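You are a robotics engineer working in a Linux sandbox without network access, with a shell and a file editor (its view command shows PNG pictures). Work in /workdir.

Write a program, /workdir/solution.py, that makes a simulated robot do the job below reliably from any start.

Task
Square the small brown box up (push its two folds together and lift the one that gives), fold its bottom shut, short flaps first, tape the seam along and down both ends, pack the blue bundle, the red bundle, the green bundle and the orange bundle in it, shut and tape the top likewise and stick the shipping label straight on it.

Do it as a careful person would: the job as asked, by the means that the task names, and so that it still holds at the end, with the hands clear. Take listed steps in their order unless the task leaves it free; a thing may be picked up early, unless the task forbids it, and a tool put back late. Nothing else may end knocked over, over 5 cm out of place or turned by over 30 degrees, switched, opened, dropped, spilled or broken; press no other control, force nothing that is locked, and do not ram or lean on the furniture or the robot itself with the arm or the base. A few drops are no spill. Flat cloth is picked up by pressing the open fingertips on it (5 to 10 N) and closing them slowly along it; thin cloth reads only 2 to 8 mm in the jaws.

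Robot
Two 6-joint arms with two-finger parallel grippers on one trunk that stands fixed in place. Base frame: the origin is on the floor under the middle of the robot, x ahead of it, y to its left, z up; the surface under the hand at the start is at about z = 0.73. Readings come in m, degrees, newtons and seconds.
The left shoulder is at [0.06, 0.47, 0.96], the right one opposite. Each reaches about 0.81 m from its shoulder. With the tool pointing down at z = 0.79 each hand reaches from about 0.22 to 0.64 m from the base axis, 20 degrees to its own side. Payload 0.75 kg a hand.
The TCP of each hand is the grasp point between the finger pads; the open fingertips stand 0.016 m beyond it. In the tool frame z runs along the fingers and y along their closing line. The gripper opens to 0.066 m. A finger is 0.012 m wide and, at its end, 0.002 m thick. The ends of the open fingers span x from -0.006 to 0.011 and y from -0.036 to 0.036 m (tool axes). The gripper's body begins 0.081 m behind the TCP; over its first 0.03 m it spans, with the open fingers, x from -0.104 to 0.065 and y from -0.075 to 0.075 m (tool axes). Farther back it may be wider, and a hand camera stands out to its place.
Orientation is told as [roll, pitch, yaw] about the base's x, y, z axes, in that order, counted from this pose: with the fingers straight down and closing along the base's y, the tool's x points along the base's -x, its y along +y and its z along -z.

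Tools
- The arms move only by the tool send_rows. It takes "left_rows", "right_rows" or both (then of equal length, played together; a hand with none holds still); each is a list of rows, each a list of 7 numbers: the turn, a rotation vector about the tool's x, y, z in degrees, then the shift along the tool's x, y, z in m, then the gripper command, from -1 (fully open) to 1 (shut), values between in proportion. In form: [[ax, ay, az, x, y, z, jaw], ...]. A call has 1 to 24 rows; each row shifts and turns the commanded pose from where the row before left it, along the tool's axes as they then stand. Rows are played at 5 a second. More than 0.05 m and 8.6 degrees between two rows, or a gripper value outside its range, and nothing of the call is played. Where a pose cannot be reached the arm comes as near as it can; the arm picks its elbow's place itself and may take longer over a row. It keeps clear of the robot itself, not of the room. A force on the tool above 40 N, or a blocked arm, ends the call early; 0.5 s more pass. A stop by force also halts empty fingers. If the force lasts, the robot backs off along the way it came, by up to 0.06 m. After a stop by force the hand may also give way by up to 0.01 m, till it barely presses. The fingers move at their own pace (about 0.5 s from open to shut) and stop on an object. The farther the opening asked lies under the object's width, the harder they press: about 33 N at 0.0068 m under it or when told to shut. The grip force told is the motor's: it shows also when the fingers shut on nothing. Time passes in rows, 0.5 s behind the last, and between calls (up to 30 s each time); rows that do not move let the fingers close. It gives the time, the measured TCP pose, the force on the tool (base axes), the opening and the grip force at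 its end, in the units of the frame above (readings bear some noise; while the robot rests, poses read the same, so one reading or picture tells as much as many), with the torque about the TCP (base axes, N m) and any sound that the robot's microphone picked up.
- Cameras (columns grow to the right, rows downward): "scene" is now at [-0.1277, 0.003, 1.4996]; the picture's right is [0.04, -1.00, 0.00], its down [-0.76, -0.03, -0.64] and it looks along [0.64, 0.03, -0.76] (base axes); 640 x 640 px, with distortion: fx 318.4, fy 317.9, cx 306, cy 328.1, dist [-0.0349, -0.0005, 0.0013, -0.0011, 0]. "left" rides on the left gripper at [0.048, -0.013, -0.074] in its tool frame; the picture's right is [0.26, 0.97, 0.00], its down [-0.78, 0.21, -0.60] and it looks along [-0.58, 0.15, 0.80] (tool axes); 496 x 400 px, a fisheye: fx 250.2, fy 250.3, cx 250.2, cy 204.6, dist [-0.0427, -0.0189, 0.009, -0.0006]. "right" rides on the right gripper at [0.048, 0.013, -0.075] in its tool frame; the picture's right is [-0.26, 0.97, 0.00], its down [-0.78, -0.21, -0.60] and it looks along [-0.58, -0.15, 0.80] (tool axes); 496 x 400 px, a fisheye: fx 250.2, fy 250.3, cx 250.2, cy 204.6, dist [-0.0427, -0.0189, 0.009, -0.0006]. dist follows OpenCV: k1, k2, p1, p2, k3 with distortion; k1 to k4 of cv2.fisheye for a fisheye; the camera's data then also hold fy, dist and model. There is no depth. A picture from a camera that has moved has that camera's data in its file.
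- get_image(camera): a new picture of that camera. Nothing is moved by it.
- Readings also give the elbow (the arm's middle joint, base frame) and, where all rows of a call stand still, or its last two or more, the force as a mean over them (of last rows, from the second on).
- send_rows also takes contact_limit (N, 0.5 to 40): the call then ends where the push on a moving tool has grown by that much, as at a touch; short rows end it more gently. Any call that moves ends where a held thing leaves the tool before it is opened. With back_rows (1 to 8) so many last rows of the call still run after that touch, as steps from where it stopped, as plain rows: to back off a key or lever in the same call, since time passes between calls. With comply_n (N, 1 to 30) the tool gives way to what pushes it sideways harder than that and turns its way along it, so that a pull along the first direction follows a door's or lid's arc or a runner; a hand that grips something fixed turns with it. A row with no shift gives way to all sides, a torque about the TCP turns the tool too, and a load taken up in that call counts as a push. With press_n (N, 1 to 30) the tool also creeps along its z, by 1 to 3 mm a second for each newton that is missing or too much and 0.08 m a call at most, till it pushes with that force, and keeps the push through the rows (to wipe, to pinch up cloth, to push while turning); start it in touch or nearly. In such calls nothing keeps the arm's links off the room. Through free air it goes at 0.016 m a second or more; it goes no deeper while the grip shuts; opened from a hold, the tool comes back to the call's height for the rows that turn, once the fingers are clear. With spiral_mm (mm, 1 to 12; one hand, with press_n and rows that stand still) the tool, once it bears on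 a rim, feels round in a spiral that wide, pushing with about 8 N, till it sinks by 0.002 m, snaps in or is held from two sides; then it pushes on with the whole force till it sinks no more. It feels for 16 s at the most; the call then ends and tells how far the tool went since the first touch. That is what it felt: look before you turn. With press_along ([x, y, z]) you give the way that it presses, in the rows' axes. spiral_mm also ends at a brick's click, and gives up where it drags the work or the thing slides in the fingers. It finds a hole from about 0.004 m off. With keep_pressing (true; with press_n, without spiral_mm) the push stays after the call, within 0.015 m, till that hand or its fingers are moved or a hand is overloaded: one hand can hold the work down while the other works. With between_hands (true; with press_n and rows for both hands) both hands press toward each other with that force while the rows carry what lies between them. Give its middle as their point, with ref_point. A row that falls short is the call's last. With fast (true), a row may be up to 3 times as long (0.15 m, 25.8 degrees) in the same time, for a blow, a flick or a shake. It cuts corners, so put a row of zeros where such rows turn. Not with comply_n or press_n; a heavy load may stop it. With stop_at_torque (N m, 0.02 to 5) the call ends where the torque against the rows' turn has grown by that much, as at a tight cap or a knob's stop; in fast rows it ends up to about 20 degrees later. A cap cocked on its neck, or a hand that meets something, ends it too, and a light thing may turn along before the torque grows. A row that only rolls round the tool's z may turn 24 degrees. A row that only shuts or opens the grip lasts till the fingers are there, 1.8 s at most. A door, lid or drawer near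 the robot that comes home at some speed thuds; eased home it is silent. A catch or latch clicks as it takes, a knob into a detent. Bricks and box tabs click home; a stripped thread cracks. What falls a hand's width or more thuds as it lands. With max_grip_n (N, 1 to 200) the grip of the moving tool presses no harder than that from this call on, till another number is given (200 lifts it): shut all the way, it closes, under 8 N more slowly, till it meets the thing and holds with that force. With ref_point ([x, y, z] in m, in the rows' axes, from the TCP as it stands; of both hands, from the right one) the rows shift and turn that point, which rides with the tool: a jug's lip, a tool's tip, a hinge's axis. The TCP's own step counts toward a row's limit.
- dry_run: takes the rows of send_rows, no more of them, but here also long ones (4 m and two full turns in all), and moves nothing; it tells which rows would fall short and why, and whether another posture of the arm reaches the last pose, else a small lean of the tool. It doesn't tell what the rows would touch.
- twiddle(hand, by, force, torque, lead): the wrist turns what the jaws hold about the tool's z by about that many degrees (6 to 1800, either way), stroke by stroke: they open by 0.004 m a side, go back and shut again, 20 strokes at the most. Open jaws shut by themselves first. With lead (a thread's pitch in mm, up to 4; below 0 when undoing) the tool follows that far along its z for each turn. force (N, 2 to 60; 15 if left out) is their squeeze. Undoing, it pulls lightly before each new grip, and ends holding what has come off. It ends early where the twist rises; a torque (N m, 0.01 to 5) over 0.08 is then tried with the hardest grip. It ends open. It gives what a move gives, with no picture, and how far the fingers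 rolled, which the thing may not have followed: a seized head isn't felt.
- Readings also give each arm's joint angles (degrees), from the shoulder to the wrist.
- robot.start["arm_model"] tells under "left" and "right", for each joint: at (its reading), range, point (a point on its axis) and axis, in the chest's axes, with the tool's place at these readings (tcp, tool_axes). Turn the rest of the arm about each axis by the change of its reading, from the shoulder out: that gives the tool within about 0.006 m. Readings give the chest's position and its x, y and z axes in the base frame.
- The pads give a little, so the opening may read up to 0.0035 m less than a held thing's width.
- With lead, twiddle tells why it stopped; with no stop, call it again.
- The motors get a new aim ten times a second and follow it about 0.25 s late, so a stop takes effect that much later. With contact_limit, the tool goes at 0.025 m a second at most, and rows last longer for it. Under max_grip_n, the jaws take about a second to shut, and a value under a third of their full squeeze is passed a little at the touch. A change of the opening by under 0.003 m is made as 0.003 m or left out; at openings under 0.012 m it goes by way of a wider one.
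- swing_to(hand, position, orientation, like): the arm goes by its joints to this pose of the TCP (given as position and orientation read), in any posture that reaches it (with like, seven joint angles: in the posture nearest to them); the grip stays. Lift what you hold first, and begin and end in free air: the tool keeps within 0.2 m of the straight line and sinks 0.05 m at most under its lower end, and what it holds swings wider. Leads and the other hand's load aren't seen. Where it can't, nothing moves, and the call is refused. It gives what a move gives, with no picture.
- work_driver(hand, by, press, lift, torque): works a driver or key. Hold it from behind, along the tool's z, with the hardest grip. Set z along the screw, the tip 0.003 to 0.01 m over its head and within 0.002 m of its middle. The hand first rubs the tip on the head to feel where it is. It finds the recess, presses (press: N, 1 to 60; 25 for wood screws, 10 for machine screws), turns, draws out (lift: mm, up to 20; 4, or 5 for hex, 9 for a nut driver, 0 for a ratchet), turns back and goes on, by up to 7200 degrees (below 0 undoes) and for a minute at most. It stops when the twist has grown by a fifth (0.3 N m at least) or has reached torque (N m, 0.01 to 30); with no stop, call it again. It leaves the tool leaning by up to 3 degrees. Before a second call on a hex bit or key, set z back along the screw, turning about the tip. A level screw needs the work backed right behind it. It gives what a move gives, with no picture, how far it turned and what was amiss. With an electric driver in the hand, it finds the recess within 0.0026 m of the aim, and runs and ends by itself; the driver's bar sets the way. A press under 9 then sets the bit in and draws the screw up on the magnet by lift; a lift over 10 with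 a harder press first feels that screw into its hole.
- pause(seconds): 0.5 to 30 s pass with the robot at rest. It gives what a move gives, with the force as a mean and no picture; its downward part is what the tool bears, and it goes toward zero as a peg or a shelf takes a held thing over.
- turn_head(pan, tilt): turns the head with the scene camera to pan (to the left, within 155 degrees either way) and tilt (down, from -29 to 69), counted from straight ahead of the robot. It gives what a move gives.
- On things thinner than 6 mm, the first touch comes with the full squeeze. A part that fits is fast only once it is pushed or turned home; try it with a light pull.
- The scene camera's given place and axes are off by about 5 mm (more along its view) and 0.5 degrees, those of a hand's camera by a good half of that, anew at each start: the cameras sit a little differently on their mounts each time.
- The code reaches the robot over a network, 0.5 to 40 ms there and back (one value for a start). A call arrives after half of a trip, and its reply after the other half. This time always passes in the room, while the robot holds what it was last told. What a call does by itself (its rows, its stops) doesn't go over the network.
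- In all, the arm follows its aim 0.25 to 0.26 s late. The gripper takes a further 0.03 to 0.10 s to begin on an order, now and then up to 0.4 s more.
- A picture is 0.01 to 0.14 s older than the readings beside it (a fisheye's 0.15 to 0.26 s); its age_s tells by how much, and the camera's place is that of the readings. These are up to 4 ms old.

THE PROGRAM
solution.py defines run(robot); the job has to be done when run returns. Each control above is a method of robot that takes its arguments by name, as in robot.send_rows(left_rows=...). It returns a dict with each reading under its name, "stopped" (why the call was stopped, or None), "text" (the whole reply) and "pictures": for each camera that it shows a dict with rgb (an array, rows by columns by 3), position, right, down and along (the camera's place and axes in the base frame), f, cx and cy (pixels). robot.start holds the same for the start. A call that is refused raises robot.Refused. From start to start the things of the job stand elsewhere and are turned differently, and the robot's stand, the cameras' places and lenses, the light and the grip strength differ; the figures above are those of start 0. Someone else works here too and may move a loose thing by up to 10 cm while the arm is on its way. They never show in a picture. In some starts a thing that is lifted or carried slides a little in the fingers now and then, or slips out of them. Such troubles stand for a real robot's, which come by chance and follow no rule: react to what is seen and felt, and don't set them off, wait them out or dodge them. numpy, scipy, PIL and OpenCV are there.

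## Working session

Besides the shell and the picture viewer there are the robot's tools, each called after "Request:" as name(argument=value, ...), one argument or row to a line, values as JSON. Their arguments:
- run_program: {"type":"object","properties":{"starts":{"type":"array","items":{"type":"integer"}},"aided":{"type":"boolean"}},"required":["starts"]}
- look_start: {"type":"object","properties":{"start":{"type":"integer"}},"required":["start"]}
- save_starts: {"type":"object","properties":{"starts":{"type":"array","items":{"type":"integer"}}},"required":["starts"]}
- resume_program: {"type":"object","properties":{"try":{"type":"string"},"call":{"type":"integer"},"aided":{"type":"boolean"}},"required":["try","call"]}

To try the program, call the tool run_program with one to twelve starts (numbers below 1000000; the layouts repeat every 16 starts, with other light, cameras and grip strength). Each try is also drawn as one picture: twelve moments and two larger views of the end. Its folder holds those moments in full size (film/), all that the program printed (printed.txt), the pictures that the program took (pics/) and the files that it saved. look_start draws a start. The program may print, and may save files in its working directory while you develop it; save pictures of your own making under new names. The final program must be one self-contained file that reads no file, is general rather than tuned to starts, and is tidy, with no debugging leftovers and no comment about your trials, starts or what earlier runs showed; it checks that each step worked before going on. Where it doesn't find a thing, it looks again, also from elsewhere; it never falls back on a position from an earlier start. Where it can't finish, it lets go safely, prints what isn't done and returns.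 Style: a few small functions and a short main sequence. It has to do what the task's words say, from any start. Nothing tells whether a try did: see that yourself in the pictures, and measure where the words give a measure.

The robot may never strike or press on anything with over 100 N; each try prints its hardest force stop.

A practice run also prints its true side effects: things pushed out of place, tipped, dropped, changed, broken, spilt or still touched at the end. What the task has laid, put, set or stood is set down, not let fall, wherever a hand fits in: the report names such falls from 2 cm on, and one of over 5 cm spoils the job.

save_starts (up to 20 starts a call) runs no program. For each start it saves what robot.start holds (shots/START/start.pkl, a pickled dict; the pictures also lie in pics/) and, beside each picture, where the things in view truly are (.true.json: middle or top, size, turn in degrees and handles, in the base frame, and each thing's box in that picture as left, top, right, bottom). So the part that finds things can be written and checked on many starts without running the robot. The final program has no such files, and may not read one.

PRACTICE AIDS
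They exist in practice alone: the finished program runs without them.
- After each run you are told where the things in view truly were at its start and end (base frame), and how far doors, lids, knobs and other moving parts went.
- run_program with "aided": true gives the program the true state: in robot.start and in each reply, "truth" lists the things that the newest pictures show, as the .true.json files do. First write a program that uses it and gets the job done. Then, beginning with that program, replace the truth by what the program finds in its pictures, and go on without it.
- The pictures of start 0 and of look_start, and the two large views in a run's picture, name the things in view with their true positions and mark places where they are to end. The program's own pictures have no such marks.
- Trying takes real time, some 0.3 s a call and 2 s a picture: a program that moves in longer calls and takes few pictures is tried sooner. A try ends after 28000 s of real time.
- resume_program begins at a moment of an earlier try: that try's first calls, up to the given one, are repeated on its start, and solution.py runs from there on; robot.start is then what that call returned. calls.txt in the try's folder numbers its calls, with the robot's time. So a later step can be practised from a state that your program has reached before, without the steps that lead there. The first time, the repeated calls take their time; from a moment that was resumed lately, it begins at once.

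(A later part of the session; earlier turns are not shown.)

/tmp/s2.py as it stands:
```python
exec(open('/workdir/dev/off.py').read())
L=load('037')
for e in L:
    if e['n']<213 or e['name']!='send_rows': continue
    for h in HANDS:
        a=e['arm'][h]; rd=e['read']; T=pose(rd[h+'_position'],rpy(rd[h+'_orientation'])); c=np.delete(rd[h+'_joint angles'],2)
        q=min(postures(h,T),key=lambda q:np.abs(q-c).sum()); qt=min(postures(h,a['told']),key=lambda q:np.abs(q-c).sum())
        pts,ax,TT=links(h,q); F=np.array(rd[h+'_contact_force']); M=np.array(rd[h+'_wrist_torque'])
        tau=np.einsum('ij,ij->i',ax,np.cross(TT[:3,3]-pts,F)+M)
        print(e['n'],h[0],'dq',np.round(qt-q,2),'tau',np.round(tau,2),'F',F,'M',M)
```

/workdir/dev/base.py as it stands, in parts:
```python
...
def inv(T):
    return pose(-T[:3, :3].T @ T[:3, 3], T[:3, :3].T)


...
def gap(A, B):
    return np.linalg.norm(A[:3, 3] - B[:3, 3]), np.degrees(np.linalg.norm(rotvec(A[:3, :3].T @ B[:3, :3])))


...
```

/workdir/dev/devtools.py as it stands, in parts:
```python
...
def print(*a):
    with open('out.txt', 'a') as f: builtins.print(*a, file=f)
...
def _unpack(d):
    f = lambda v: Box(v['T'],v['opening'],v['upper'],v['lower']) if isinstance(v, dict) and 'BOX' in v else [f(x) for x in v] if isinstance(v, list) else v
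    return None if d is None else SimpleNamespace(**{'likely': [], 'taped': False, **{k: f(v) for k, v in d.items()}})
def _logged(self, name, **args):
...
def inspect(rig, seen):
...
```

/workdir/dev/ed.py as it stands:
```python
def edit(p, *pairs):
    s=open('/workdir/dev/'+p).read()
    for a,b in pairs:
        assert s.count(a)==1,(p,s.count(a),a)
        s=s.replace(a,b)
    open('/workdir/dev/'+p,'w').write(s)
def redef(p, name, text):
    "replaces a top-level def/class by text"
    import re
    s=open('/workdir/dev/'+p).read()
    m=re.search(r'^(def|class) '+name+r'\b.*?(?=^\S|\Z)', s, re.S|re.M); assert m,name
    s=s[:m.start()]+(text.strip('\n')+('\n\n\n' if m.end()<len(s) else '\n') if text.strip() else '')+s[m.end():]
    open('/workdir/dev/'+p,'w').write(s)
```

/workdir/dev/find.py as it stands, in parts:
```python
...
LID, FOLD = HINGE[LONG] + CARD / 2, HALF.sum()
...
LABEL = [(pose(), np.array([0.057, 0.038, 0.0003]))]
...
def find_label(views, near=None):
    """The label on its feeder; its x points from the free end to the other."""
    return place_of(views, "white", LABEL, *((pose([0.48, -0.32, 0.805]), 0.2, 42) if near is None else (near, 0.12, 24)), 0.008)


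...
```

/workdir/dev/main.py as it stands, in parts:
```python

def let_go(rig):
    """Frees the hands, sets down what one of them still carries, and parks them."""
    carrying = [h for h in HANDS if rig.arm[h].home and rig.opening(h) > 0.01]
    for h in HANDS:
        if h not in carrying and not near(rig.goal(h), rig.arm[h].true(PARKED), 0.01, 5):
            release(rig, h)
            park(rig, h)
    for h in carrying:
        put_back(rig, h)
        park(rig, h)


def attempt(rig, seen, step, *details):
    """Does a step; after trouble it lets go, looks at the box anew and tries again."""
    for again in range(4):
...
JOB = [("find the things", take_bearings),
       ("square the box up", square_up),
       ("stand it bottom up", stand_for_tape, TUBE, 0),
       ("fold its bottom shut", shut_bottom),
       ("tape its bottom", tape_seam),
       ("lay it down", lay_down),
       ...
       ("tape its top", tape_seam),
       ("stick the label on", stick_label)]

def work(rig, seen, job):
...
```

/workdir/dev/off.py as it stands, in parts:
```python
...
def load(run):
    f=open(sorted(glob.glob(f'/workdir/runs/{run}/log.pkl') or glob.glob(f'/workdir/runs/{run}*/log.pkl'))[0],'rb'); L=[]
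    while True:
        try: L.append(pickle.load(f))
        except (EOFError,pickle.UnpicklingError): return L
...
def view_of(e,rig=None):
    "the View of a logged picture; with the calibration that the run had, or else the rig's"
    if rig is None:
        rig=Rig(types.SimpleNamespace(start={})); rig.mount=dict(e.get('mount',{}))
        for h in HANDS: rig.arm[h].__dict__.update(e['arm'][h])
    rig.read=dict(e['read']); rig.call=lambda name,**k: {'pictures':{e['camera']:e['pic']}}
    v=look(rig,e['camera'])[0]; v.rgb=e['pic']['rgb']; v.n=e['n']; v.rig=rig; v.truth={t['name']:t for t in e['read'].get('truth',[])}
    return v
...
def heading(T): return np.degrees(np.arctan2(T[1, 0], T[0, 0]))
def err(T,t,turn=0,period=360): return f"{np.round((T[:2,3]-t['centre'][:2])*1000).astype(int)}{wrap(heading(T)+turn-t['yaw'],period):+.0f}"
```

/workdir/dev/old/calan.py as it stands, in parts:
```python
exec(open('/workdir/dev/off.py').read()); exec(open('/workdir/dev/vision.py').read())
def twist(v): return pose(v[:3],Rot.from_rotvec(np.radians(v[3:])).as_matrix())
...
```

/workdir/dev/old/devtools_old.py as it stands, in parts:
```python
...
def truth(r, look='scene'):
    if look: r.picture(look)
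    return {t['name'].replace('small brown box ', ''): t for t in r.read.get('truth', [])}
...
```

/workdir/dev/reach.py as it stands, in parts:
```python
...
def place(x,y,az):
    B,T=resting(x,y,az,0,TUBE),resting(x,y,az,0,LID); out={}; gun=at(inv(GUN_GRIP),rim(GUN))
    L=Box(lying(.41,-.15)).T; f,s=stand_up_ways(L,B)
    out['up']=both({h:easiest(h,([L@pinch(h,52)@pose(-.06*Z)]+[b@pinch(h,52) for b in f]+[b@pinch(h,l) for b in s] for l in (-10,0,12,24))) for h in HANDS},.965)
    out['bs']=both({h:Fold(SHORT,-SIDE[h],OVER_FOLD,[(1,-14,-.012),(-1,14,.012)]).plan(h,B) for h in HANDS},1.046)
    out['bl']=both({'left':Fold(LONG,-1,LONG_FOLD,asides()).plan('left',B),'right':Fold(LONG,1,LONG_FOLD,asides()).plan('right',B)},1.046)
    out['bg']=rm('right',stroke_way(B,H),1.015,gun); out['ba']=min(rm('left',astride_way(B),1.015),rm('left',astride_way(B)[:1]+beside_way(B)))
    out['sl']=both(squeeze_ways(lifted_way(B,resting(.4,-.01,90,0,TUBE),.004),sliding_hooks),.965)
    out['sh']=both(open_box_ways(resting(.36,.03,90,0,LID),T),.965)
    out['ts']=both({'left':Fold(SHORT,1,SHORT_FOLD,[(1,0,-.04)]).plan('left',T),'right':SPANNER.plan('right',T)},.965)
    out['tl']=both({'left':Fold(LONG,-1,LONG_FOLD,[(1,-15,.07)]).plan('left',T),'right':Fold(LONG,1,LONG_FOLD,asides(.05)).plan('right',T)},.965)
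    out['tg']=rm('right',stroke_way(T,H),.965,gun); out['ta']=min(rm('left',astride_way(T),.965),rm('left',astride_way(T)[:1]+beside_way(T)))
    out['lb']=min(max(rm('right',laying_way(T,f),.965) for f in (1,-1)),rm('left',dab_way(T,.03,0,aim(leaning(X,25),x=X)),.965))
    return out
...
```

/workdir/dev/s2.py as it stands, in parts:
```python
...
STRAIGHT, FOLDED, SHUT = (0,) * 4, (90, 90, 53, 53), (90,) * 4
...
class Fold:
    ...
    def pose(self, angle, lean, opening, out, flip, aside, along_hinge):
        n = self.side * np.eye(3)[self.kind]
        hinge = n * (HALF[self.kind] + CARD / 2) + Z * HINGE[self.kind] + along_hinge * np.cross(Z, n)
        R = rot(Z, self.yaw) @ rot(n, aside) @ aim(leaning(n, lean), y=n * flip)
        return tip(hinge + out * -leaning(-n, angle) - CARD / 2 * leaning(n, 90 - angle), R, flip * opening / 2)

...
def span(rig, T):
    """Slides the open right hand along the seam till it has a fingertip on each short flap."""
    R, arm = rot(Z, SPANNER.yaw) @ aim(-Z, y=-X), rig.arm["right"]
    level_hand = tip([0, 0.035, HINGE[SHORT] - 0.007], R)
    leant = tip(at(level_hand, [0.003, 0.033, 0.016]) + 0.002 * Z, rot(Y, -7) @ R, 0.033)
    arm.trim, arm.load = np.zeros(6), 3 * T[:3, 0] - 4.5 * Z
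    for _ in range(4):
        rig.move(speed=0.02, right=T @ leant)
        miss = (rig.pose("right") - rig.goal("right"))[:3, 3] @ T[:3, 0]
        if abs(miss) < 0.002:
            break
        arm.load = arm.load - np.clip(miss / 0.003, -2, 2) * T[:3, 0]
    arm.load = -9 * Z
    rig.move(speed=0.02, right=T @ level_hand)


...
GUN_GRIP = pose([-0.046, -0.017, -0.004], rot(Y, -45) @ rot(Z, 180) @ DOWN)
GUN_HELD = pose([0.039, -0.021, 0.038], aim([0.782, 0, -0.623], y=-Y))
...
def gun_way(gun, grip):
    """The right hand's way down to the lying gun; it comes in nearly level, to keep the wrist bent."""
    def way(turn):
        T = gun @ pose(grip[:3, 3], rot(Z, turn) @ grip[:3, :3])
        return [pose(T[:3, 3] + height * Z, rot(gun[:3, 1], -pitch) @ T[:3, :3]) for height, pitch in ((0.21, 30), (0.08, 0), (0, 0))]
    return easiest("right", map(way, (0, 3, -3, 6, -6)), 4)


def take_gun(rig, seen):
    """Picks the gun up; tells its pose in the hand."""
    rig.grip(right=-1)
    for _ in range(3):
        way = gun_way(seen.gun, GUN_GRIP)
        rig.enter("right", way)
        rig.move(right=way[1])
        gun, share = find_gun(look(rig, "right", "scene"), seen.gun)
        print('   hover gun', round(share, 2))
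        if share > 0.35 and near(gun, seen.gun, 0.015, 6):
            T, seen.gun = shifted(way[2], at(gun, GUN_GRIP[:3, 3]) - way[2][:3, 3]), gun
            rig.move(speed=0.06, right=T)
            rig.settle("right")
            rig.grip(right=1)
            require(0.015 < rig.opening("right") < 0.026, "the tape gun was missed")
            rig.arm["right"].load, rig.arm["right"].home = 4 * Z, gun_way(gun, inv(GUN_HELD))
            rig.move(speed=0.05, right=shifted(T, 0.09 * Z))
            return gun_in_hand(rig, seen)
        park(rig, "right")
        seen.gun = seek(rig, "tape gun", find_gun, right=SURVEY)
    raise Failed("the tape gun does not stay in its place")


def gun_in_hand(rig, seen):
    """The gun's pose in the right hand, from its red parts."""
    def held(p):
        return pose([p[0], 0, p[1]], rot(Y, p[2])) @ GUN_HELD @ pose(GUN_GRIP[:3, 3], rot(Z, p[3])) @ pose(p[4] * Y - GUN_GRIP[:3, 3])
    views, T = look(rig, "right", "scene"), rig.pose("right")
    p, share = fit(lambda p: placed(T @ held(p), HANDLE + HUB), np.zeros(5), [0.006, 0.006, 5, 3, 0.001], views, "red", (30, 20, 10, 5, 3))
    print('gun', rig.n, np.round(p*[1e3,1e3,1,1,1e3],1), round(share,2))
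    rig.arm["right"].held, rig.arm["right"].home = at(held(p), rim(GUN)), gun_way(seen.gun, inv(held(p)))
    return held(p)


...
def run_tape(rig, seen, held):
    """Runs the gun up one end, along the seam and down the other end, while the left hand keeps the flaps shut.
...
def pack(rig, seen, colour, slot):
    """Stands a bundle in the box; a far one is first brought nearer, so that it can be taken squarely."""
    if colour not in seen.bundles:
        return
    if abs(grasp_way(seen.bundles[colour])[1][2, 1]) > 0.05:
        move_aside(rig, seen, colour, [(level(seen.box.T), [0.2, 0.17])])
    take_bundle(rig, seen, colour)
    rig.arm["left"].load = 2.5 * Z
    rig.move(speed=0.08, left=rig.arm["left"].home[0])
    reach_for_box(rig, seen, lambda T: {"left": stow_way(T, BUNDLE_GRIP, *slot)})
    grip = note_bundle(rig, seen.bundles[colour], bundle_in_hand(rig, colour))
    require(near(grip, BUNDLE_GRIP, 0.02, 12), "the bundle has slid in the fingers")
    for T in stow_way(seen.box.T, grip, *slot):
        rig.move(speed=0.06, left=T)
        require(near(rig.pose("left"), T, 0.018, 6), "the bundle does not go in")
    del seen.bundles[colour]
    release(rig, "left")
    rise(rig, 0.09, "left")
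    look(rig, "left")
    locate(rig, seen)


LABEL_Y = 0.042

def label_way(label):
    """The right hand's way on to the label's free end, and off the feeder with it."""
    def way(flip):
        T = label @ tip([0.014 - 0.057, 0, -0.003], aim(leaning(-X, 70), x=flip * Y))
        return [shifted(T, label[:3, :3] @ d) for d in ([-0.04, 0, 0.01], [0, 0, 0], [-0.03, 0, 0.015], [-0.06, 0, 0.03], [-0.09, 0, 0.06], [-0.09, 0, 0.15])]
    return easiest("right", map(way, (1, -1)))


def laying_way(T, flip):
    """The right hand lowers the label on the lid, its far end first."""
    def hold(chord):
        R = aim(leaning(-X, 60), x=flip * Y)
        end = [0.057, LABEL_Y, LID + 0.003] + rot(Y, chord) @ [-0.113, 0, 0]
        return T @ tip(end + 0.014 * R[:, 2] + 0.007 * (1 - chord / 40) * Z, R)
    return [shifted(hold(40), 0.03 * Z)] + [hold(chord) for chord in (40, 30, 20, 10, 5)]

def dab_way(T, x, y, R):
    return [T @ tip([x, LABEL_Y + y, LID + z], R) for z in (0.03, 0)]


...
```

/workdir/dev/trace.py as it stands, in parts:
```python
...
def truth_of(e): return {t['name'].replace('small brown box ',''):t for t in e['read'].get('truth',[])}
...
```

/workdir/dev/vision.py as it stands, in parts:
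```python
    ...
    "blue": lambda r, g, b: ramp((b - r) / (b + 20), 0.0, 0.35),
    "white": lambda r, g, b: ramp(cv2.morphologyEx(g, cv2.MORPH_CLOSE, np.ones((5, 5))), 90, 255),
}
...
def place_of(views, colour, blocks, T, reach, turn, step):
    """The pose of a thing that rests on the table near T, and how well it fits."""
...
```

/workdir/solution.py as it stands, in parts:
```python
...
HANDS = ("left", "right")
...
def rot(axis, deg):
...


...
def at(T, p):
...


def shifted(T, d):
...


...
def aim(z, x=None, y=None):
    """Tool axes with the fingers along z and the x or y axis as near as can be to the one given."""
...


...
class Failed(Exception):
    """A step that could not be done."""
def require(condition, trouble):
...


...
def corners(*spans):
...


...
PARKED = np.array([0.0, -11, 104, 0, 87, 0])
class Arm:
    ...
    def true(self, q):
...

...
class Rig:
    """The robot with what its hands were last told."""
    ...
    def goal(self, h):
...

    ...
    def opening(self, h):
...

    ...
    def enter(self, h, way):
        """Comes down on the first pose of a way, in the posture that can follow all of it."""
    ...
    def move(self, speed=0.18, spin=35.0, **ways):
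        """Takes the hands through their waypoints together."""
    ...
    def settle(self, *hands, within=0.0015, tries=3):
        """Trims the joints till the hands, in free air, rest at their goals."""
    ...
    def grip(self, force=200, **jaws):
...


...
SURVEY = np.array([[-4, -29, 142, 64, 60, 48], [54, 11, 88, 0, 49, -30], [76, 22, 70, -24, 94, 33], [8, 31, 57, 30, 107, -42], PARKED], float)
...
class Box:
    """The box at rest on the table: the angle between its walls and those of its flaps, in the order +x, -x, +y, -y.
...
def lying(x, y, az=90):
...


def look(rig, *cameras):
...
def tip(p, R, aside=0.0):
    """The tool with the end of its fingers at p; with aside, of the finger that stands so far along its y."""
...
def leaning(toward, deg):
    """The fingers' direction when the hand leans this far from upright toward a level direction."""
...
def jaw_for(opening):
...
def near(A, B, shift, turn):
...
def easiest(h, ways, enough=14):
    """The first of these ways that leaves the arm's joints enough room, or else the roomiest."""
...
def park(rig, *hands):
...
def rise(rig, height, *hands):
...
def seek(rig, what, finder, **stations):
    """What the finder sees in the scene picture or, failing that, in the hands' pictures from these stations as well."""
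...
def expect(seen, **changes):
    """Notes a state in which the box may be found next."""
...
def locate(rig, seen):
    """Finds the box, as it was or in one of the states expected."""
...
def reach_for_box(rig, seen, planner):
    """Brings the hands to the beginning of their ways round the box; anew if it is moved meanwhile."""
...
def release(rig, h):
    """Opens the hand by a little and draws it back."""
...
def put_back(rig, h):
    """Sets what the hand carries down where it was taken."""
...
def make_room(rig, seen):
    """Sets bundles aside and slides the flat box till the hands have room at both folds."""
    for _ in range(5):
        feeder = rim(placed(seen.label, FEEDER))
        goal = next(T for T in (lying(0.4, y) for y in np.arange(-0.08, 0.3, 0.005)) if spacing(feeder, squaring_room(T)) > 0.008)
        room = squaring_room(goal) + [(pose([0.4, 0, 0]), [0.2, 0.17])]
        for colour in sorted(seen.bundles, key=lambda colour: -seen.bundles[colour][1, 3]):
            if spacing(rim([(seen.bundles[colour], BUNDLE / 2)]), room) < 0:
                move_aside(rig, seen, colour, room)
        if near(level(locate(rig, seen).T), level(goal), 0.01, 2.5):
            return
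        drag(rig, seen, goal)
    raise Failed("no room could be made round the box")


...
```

```bash
cd /workdir; cat dev/slides.py; python3 dev/trace.py 071_start10 780 797 -t gF | cut -c1-200; python3 dev/trace.py 078_start18 294 300 -t gF | cut -c1-200; ls shots | head -30; ls /tmp/*.py
```

```text
# slides.py RUN : the held thing's true centre in the hand's frame, per carry
__name__='x'
exec(open('/workdir/dev/trace.py').read().split("if __name__")[0])
for d in sorted(glob.glob(f'/workdir/runs/{sys.argv[1]}')):
    L=load(d.split('/')[-1]); print('==',d.split('/')[-1])
    for h,key in (('left','bundle'),('right','gun')):
        cur=[]
        for e in L+[None]:
            held=e is not None and e['arm'][h]['jaw']==1 and e['read'][h+'_opening']>.012 and 'truth' in e['read']
            if held:
                P=hand(e,h)[0]; ts=[t for t in e['read']['truth'] if key in t['name']]
                if not ts: continue
                t=min(ts,key=lambda t:np.linalg.norm(t['centre']-P[:3,3])); r=at(inv(P),t['centre'])*1000
                if np.linalg.norm(r)<150: cur.append((e['n'],t['name'][:3],r,t['centre'][2]))
            elif cur:
                R=np.array([c[2] for c in cur]); last=R[0]; s=''
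                for c in cur:
                    if np.linalg.norm((c[2]-last)[[0,2]])>(4 if key=='bundle' else 8): s+=f" {c[0]}:{np.round(c[2]).astype(int)}@{c[3]}"; last=c[2]
                print(h[0],cur[0][1],cur[0][0],cur[-1][0],np.round(R[0]).astype(int),s,'| LOST' if e is not None and e['arm'][h]['jaw']==1 else ''); cur=[]
== 071_start10 818 calls 943.9 s
780 shut_top/push_flaps box[414 -69 792] az142 th90 b76 f78 l89 r89 L[-3 -3 2]F[ 0 -3  6] R[2 1 3]F[ 2 -1  7]
781 shut_top/push_flaps box[414 -69 792] az142 th90 b84 f86 l90 r90 L[-4 -4 2]F[-1 -1  8] R[3 2 3]F[-1 -2  6]
782 shut_top/push_flaps box[414 -69 792] az142 th90 b90 f90 l90 r90 L[-4 -4 6]F[ 0 -2 12] R[2 2 5]F[ 1  1 12]
784 shut_top/let_flaps_set/rise box[414 -69 792] az142 th90 b52 f52 l88 r88 L[0 1 1]F[ 0  0 -4] R[-1 -0 0]F[ 1 -1 -5]
794 tape_seam/take_gun/enter  R[0 -1 1]F[2 0 3] re[517 -661 759]y175t180
== 078_start18 945 calls 1159.2 s
294 tape_seam/take_gun/settle box[375 -81 874] az148 th90 f54 r93 R[-4 0 -4]F[ 2  0 -5] re[450 -493 759]y5
297 tape_seam/take_gun box[375 -81 874] az148 th90 f54 r93 R[0 0 0]F[0 0 4] re[449 -493 759]y5
300 let_go/release box[375 -81 874] az148 th90 f54 r93 R[-2 1 -3]F[ 5  0 -4] re[449 -493 759]y5
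0
1
10
11
12
13
14
15
16
17
18
19
2
20
21
22
23
24
25
26
27
28
29
3
30
31
4
5
6
7
/tmp/a.py
/tmp/b.py
/tmp/b1.py
/tmp/b2.py
/tmp/b3.py
/tmp/c.py
/tmp/c1.py
/tmp/c2.py
/tmp/c3.py
/tmp/col.py
/tmp/des.py
/tmp/g.py
/tmp/gf.py
/tmp/h1.py
/tmp/r.py
/tmp/r1.py
/tmp/r2.py
/tmp/r3.py
/tmp/r4.py
/tmp/r5.py
/tmp/s2.py
/tmp/stiff.py
/tmp/stroke.py
/tmp/t.py
/tmp/t1.py
/tmp/t2.py
```

```bash
cd /workdir; grep -n "STOP\|SOUND\|EXC" runs/071_start10/out.txt | cut -c1-160; cat runs/071_start10/printed.txt | tail -5 | cut -c1-300; python3 - <<'E'
exec(open('/workdir/dev/trace.py').read().split("if __name__")[0])
L=load('071_start10'); last=None
for e in L:
    g=truth_of(e).get('red tape gun')
    if g and 'tape' in '/'.join(e['stack']) and e['n']<500:
        s=(g['centre'],g['yaw'],g['tilt'],g['foot_top_z'][0],round(e['read']['right_opening'],3))
        if s!=last and 'roll' not in e['stack']: print(e['n'],'/'.join(e['stack'][1:4]),e['name'],s,e['read']['time_s'])
        last=s
E
```

```text
2:   SOUND 362 tape_seam/roll/move heard: snap
3:   STOP 372 tape_seam/put_gun_back/enter stopped in row 11 (right hand): the held thing left the tool; the commanded pose
4:   SOUND 372 tape_seam/put_gun_back/enter heard: thud
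5:   STOP 373 tape_seam/put_gun_back/move stopped in row 12 (right hand): the force on the tool passed its limit at 40 N (
299 take_gun/grip send_rows ([0.572, -0.584, 0.759], -4.0, 0, 0.73, 0.066) 360.5
310 take_gun/grip send_rows ([0.572, -0.585, 0.759], -4.0, 0, 0.73, 0.022) 372.6
312 take_gun/move/_played send_rows ([0.574, -0.588, 0.84], -5.0, 10, 0.786, 0.022) 375.7
313 take_gun/gun_in_hand/look pause ([0.574, -0.588, 0.842], -5.0, 9, 0.788, 0.022) 376.7
316 grip send_rows ([0.575, -0.588, 0.842], -5.0, 9, 0.788, 0.022) 377.9
317 grip send_rows ([0.575, -0.588, 0.842], -5.0, 9, 0.789, 0.022) 378.6
318 reach_for_box/enter/travel send_rows ([0.575, -0.587, 1.026], -5.0, 10, 0.97, 0.022) 380.9
319 reach_for_box/enter/travel swing_to ([0.566, -0.395, 1.124], 16.0, 4, 1.091, 0.022) 382.0
320 reach_for_box/enter/travel send_rows ([0.544, -0.241, 1.139], 98.0, 91, 0.973, 0.022) 387.4
321 reach_for_box/enter/travel send_rows ([0.552, -0.209, 1.163], -43.0, 89, 0.998, 0.022) 389.2
322 reach_for_box/enter/move send_rows ([0.553, -0.208, 1.143], -44.0, 89, 0.979, 0.022) 390.0
323 reach_for_box/enter/travel swing_to ([0.553, -0.208, 1.144], -43.0, 89, 0.979, 0.022) 391.3
326 reach_for_box/settle/_played send_rows ([0.551, -0.21, 1.152], -38.0, 90, 0.987, 0.022) 394.1
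327 reach_for_box/settle/_played send_rows ([0.552, -0.215, 1.156], -38.0, 90, 0.991, 0.022) 394.8
328 reach_for_box/settle/_played send_rows ([0.556, -0.215, 1.153], -39.0, 90, 0.988, 0.022) 395.5
329 reach_for_box/look pause ([0.557, -0.214, 1.153], -38.0, 90, 0.989, 0.022) 396.5
334 move/_played/play send_rows ([0.557, -0.213, 1.154], -38.0, 90, 0.989, 0.022) 400.0
335 move/_played/play send_rows ([0.582, -0.234, 1.009], 141.0, 90, 0.848, 0.022) 403.3
336 settle/_played/play send_rows ([0.58, -0.232, 1.011], 140.0, 90, 0.849, 0.022) 404.1
337 settle/_played/play send_rows ([0.58, -0.235, 1.014], 135.0, 91, 0.852, 0.022) 404.8
338 settle/_played/play send_rows ([0.578, -0.234, 1.018], 137.0, 91, 0.856, 0.022) 405.5
348 move/_played/play send_rows ([0.455, -0.135, 1.08], 141.0, 90, 0.918, 0.022) 423.4
363 rise/move/_played send_rows ([0.263, 0.026, 1.118], -39.0, 90, 0.952, 0.022) 451.4
364 park/travel/move send_rows ([0.263, 0.026, 1.118], -39.0, 90, 0.953, 0.022) 452.4
365 park/travel/swing swing_to ([0.263, 0.026, 1.119], -39.0, 90, 0.953, 0.022) 454.3
366 move/_played/play send_rows ([0.387, -0.077, 1.18], -39.0, 90, 1.021, 0.022) 456.0
367 gun_in_hand/look pause ([0.386, -0.076, 1.181], -36.0, 90, 1.022, 0.022) 457.0
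370 put_gun_back/enter/travel swing_to ([0.535, -0.244, 1.089], 82.0, 65, 0.943, 0.022) 458.9
371 put_gun_back/enter/travel swing_to ([0.564, -0.586, 1.041], -5.0, 1, 1.008, 0.022) 460.8
372 put_gun_back/enter/move send_rows ([0.498, -0.663, 0.757], 95.0, 174, 0.711, 0.0) 464.1
373 put_gun_back/move/_played send_rows ([0.519, -0.67, 0.763], 94.0, 174, 0.722, 0.0) 467.3
374 put_gun_back/grip send_rows ([0.514, -0.683, 0.757], 87.0, 176, 0.716, 0.066) 468.4
376 put_gun_back/move/_played send_rows ([0.517, -0.661, 0.759], 175.0, 180, 0.73, 0.066) 471.0
```

```bash
cd /workdir; python3 - <<'E'
exec(open('/workdir/dev/ed.py').read())
edit('vision.py',('cv2.morphologyEx(g, cv2.MORPH_CLOSE, np.ones((5, 5))), 90, 255)','cv2.morphologyEx(b, cv2.MORPH_CLOSE, np.ones((5, 5))), 80, 255)'))
E
cat > /tmp/l1.py <<'E'
exec(open('/workdir/dev/off.py').read())
for r in ['078_start17','078_start18','078_start20','078_start22','077_start5']:
    L=[e for e in load(r) if 'pic' in e]
    if not L: continue
    out=r
    v=view_of([e for e in L if e['camera']=='scene' and 'seek' in e['stack']][0]) if r[:3]=='078' else None
    if v: T,s=find_label([v]); out+=f" seek {s:.2f} {err(T,v.truth['shipping label'],-90)}"
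    hov=[e for e in L if e['stack'][:2]==['stick_label','look']]
    if len(hov)>=2:
        V=[view_of(e) for e in hov[:2]]; T2,s=find_label(V,T); out+=f" hover {s:.2f} {err(T2,V[0].truth['shipping label'],-90)}"
    e=[e for e in L if e['camera']=='scene'][-1]; v=view_of(e); B=pickle.loads(e['seen'])['box']['T']
    E=B@pose([0,.042,LID+.001]); T3,s=place_of([v],'white',LABEL,E,0.03,12,0.004); out+=f" lid {s:.2f} {err(T3,v.truth['shipping label'],-90,180)} rel {np.round((inv(E)@T3)[:2,3]*1000)} {heading(inv(E)@T3):.1f}"
    if r[:3]=='078': T4,s=find_label([v],T); out+=f" feeder after {s:.2f} {np.round(gap(T4,T),3)}"
    print(out)
E
python3 /tmp/l1.py
```

```text
078_start17 seek 0.90 [2 0]+0 hover 0.53 [-6 -3]-0 lid 0.98 [ 0 -1]-0 rel [-8. -9.] -0.3 feeder after 0.36 [ 0.122 14.078]
078_start18 seek 0.99 [-3 -4]-1 hover 0.93 [-4 -4]-1 lid 0.97 [-1 -3]-0 rel [2. 0.] 0.3 feeder after 0.28 [0.149 0.346]
078_start20 seek 0.97 [1 2]-0 hover 0.77 [-1  3]+0 lid 0.97 [-2  3]+1 rel [-3.  4.] 0.0 feeder after 0.19 [ 0.139 19.251]
078_start22 seek 0.98 [ 0 -1]-0 lid 0.62 [-271  278]-42 rel [57.  6.] 0.5 feeder after 0.98 [0.    0.076]Traceback (most recent call last):
  File "/tmp/l1.py", line 11, in <module>
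    e=[e for e in L if e['camera']=='scene'][-1]; v=view_of(e); B=pickle.loads(e['seen'])['box']['T']
      ~~~~~~~~~~~~~~~~~~~~~~~~~~~~~~~~~~~~~~^^^^
IndexError: list index out of range
```

```bash
cd /workdir; python3 - <<'E'
exec(open('/workdir/dev/ed.py').read())
redef('s2.py','stick_label','''
def take_label(rig, seen):
    """Peels the label off its feeder; tells which way round the hand holds it."""
    rig.grip(left=1, right=jaw_for(0.024))
    for _ in range(3):
        way = label_way(seen.label)
        rig.enter("right", way)
        label, share = find_label(look(rig, "scene", "right"), seen.label)
        print('   hover label', round(share, 2))
        if share > 0.35 and near(label, seen.label, 0.012, 5):
            rig.settle("right")
            rig.move(speed=0.04, right=way[1])
            rig.settle("right")
            rig.grip(right=1)
            rig.move(speed=0.04, right=way[2:])
            rig.arm["right"].held = corners(0, (-0.04, 0.04), 0.12)
            return np.sign(way[1][:3, 0] @ seen.label[:3, 1])
        park(rig, "right")
        seen.label = seek(rig, "label", find_label, right=SURVEY)
    raise Failed("the label does not stay in its place")


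def lay_label(rig, seen, flip):
    """Lowers the label on the lid, where the left hand tacks it down before the right one lets go."""
    way = reach_for_box(rig, seen, lambda T: {"right": laying_way(T, flip)})["right"]
    for T in way[1:]:
        rig.move(speed=0.04, right=T)
        rig.settle("right", tries=1)
    T, rig.arm["right"].held = seen.box.T, np.zeros((0, 3))
    press = dab_way(T @ LABEL_PLACE, 0.03, 0, aim(leaning(X, 25), x=X))
    rig.enter("left", press)
    rig.settle("left")
    rig.arm["left"].load = -8 * Z
    rig.move(speed=0.04, left=press[1])
    rig.grip(right=jaw_for(0.008))
    rig.move(speed=0.03, right=shifted(way[-1], 0.004 * Z - 0.04 * T[:3, 0]))
    rise(rig, 0.08, *HANDS)


def label_on_lid(rig, seen):
    """The label's pose if it lies on the box."""
    place = locate(rig, seen).T @ LABEL_PLACE
    label, share = place_of(look(rig, "scene"), "white", LABEL, place, 0.028, 18, 0.004)
    print('   on lid', round(share, 2), np.round((inv(place) @ label)[:2, 3] * 1000), round(heading(inv(place) @ label), 1))
    return label if share > 0.7 and near(label, place, 0.035, 25) else None


def stick_label(rig, seen):
    """Lays the label on the lid and dabs it down all over."""
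    label = label_on_lid(rig, seen)
    if label is None:
        lay_label(rig, seen, take_label(rig, seen))
        label = label_on_lid(rig, seen)
    require(label is not None, "the label is not on the box")
    rig.grip(right=1)
    way = easiest("right", (dab_way(label, 0, 0, aim(leaning(-X, 8), x=flip * Y)) for flip in (1, -1)))
    rig.enter("right", way)
    for x, y in ((0, 0), (-0.025, 0), (-0.047, -0.022), (-0.047, 0.022), (0, 0.025), (0.047, 0.022), (0.047, -0.022), (0, -0.025)):
        above, on = (shifted(T, label[:3, :3] @ [x, y, 0]) for T in way)
        rig.move(right=above)
        rig.arm["right"].load = -8 * Z
        rig.move(speed=0.05, right=on)
        rise(rig, 0.02, "right")
    label = label_on_lid(rig, seen)
    require(label is not None and abs(heading(inv(seen.box.T) @ label)) < 6, "the label is not straight")
''')
edit('s2.py',('LABEL_Y = 0.042','LABEL_PLACE = pose([0, 0.042, LID])'),
('end = [0.057, LABEL_Y, LID + 0.003] + rot(Y, chord) @ [-0.113, 0, 0]\n        return T @ tip','end = [0.057, 0, 0.003] + rot(Y, chord) @ [-0.113, 0, 0]\n        return T @ LABEL_PLACE @ tip'),
('''def dab_way(T, x, y, R):
    return [T @ tip([x, LABEL_Y + y, LID + z], R) for z in (0.03, 0)]''','''def dab_way(label, x, R):
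    return [label @ tip([x, 0, z], R) for z in (0.03, 0)]'''),
('LABEL_PLACE, 0.03, 0, aim','LABEL_PLACE, 0.03, aim'),('dab_way(label, 0, 0, aim','dab_way(label, 0, aim'),
('''    look(rig, "left")
    locate''','''    look(rig, "left")
    locate'''),
('''            T, seen.gun = shifted(way[2], at(gun, GUN_GRIP[:3, 3]) - way[2][:3, 3]), gun
''','''            T, seen.gun = shifted(way[2], at(gun, GUN_GRIP[:3, 3]) - way[2][:3, 3]), gun
            seen.borrowed.setdefault("gun", gun)
'''),
('4 * Z, gun_way(gun, inv(GUN_HELD))','4 * Z, gun_way(seen.borrowed["gun"], inv(GUN_HELD))'),
('gun_way(seen.gun, inv(held(p)))','gun_way(seen.borrowed["gun"], inv(held(p)))'))
redef('s2.py','tape_seam','''
def return_gun(rig, seen):
    """Lays the gun back where it was borrowed; if it has slipped from the hand, it is picked up again first."""
    if "gun" in seen.borrowed:
        (gun_in_hand if rig.arm["right"].home else take_gun)(rig, seen)
        put_back(rig, "right")
        seen.gun = seen.borrowed.pop("gun")
        park(rig, "right")


def tape_seam(rig, seen):
    if not seen.taped:
        held = take_gun(rig, seen)
        expect(seen, upper=SHUT)
        seen.taped = run_tape(rig, seen, held) or run_tape(rig, seen, held)
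        return_gun(rig, seen)
    seen.taped &= locate(rig, seen).upper.min() > 75
    require(seen.taped, "the tape has not taken all along")
''')
redef('main.py','let_go','''
def let_go(rig):
    """Frees the hands, sets down what one of them still carries, and parks them."""
    carrying = [h for h in HANDS if rig.arm[h].home and rig.opening(h) > 0.01]
    for h in carrying:
        rise(rig, 0.04, h)
    for h in HANDS:
        if h not in carrying and rig.goal(h) is not None and not near(rig.goal(h), rig.arm[h].true(PARKED), 0.01, 5):
            release(rig, h)
            park(rig, h)
    for h in carrying:
        put_back(rig, h)
        park(rig, h)
''')
edit('main.py',('range(4)','range(5)'),('''stick_label)]''','''stick_label),
       ("lay the tape gun back", return_gun)]'''))
edit('devtools.py',("'taped': False,","'taped': False, 'borrowed': {},"))
E
cat > dev/t3.py <<'E'
@guarded
def run(robot):
    rig, seen = Rig(robot), SimpleNamespace(box=Box(lying(0.43, -0.05), 2), likely=[], bundles={}, borrowed={})
    work(rig, seen, JOB)
    if seen.box.upper.min() > 75: inspect(rig, seen); look(rig, "scene")
E
sed -i "s/dab_way(T,.03,0,aim/dab_way(T@LABEL_PLACE,.03,aim/" dev/reach.py
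dev/build.sh base motion vision find s1 s2 main devtools t3; python3 -m pyflakes solution.py 2>/dev/null | head
```

```text
(no output)
```

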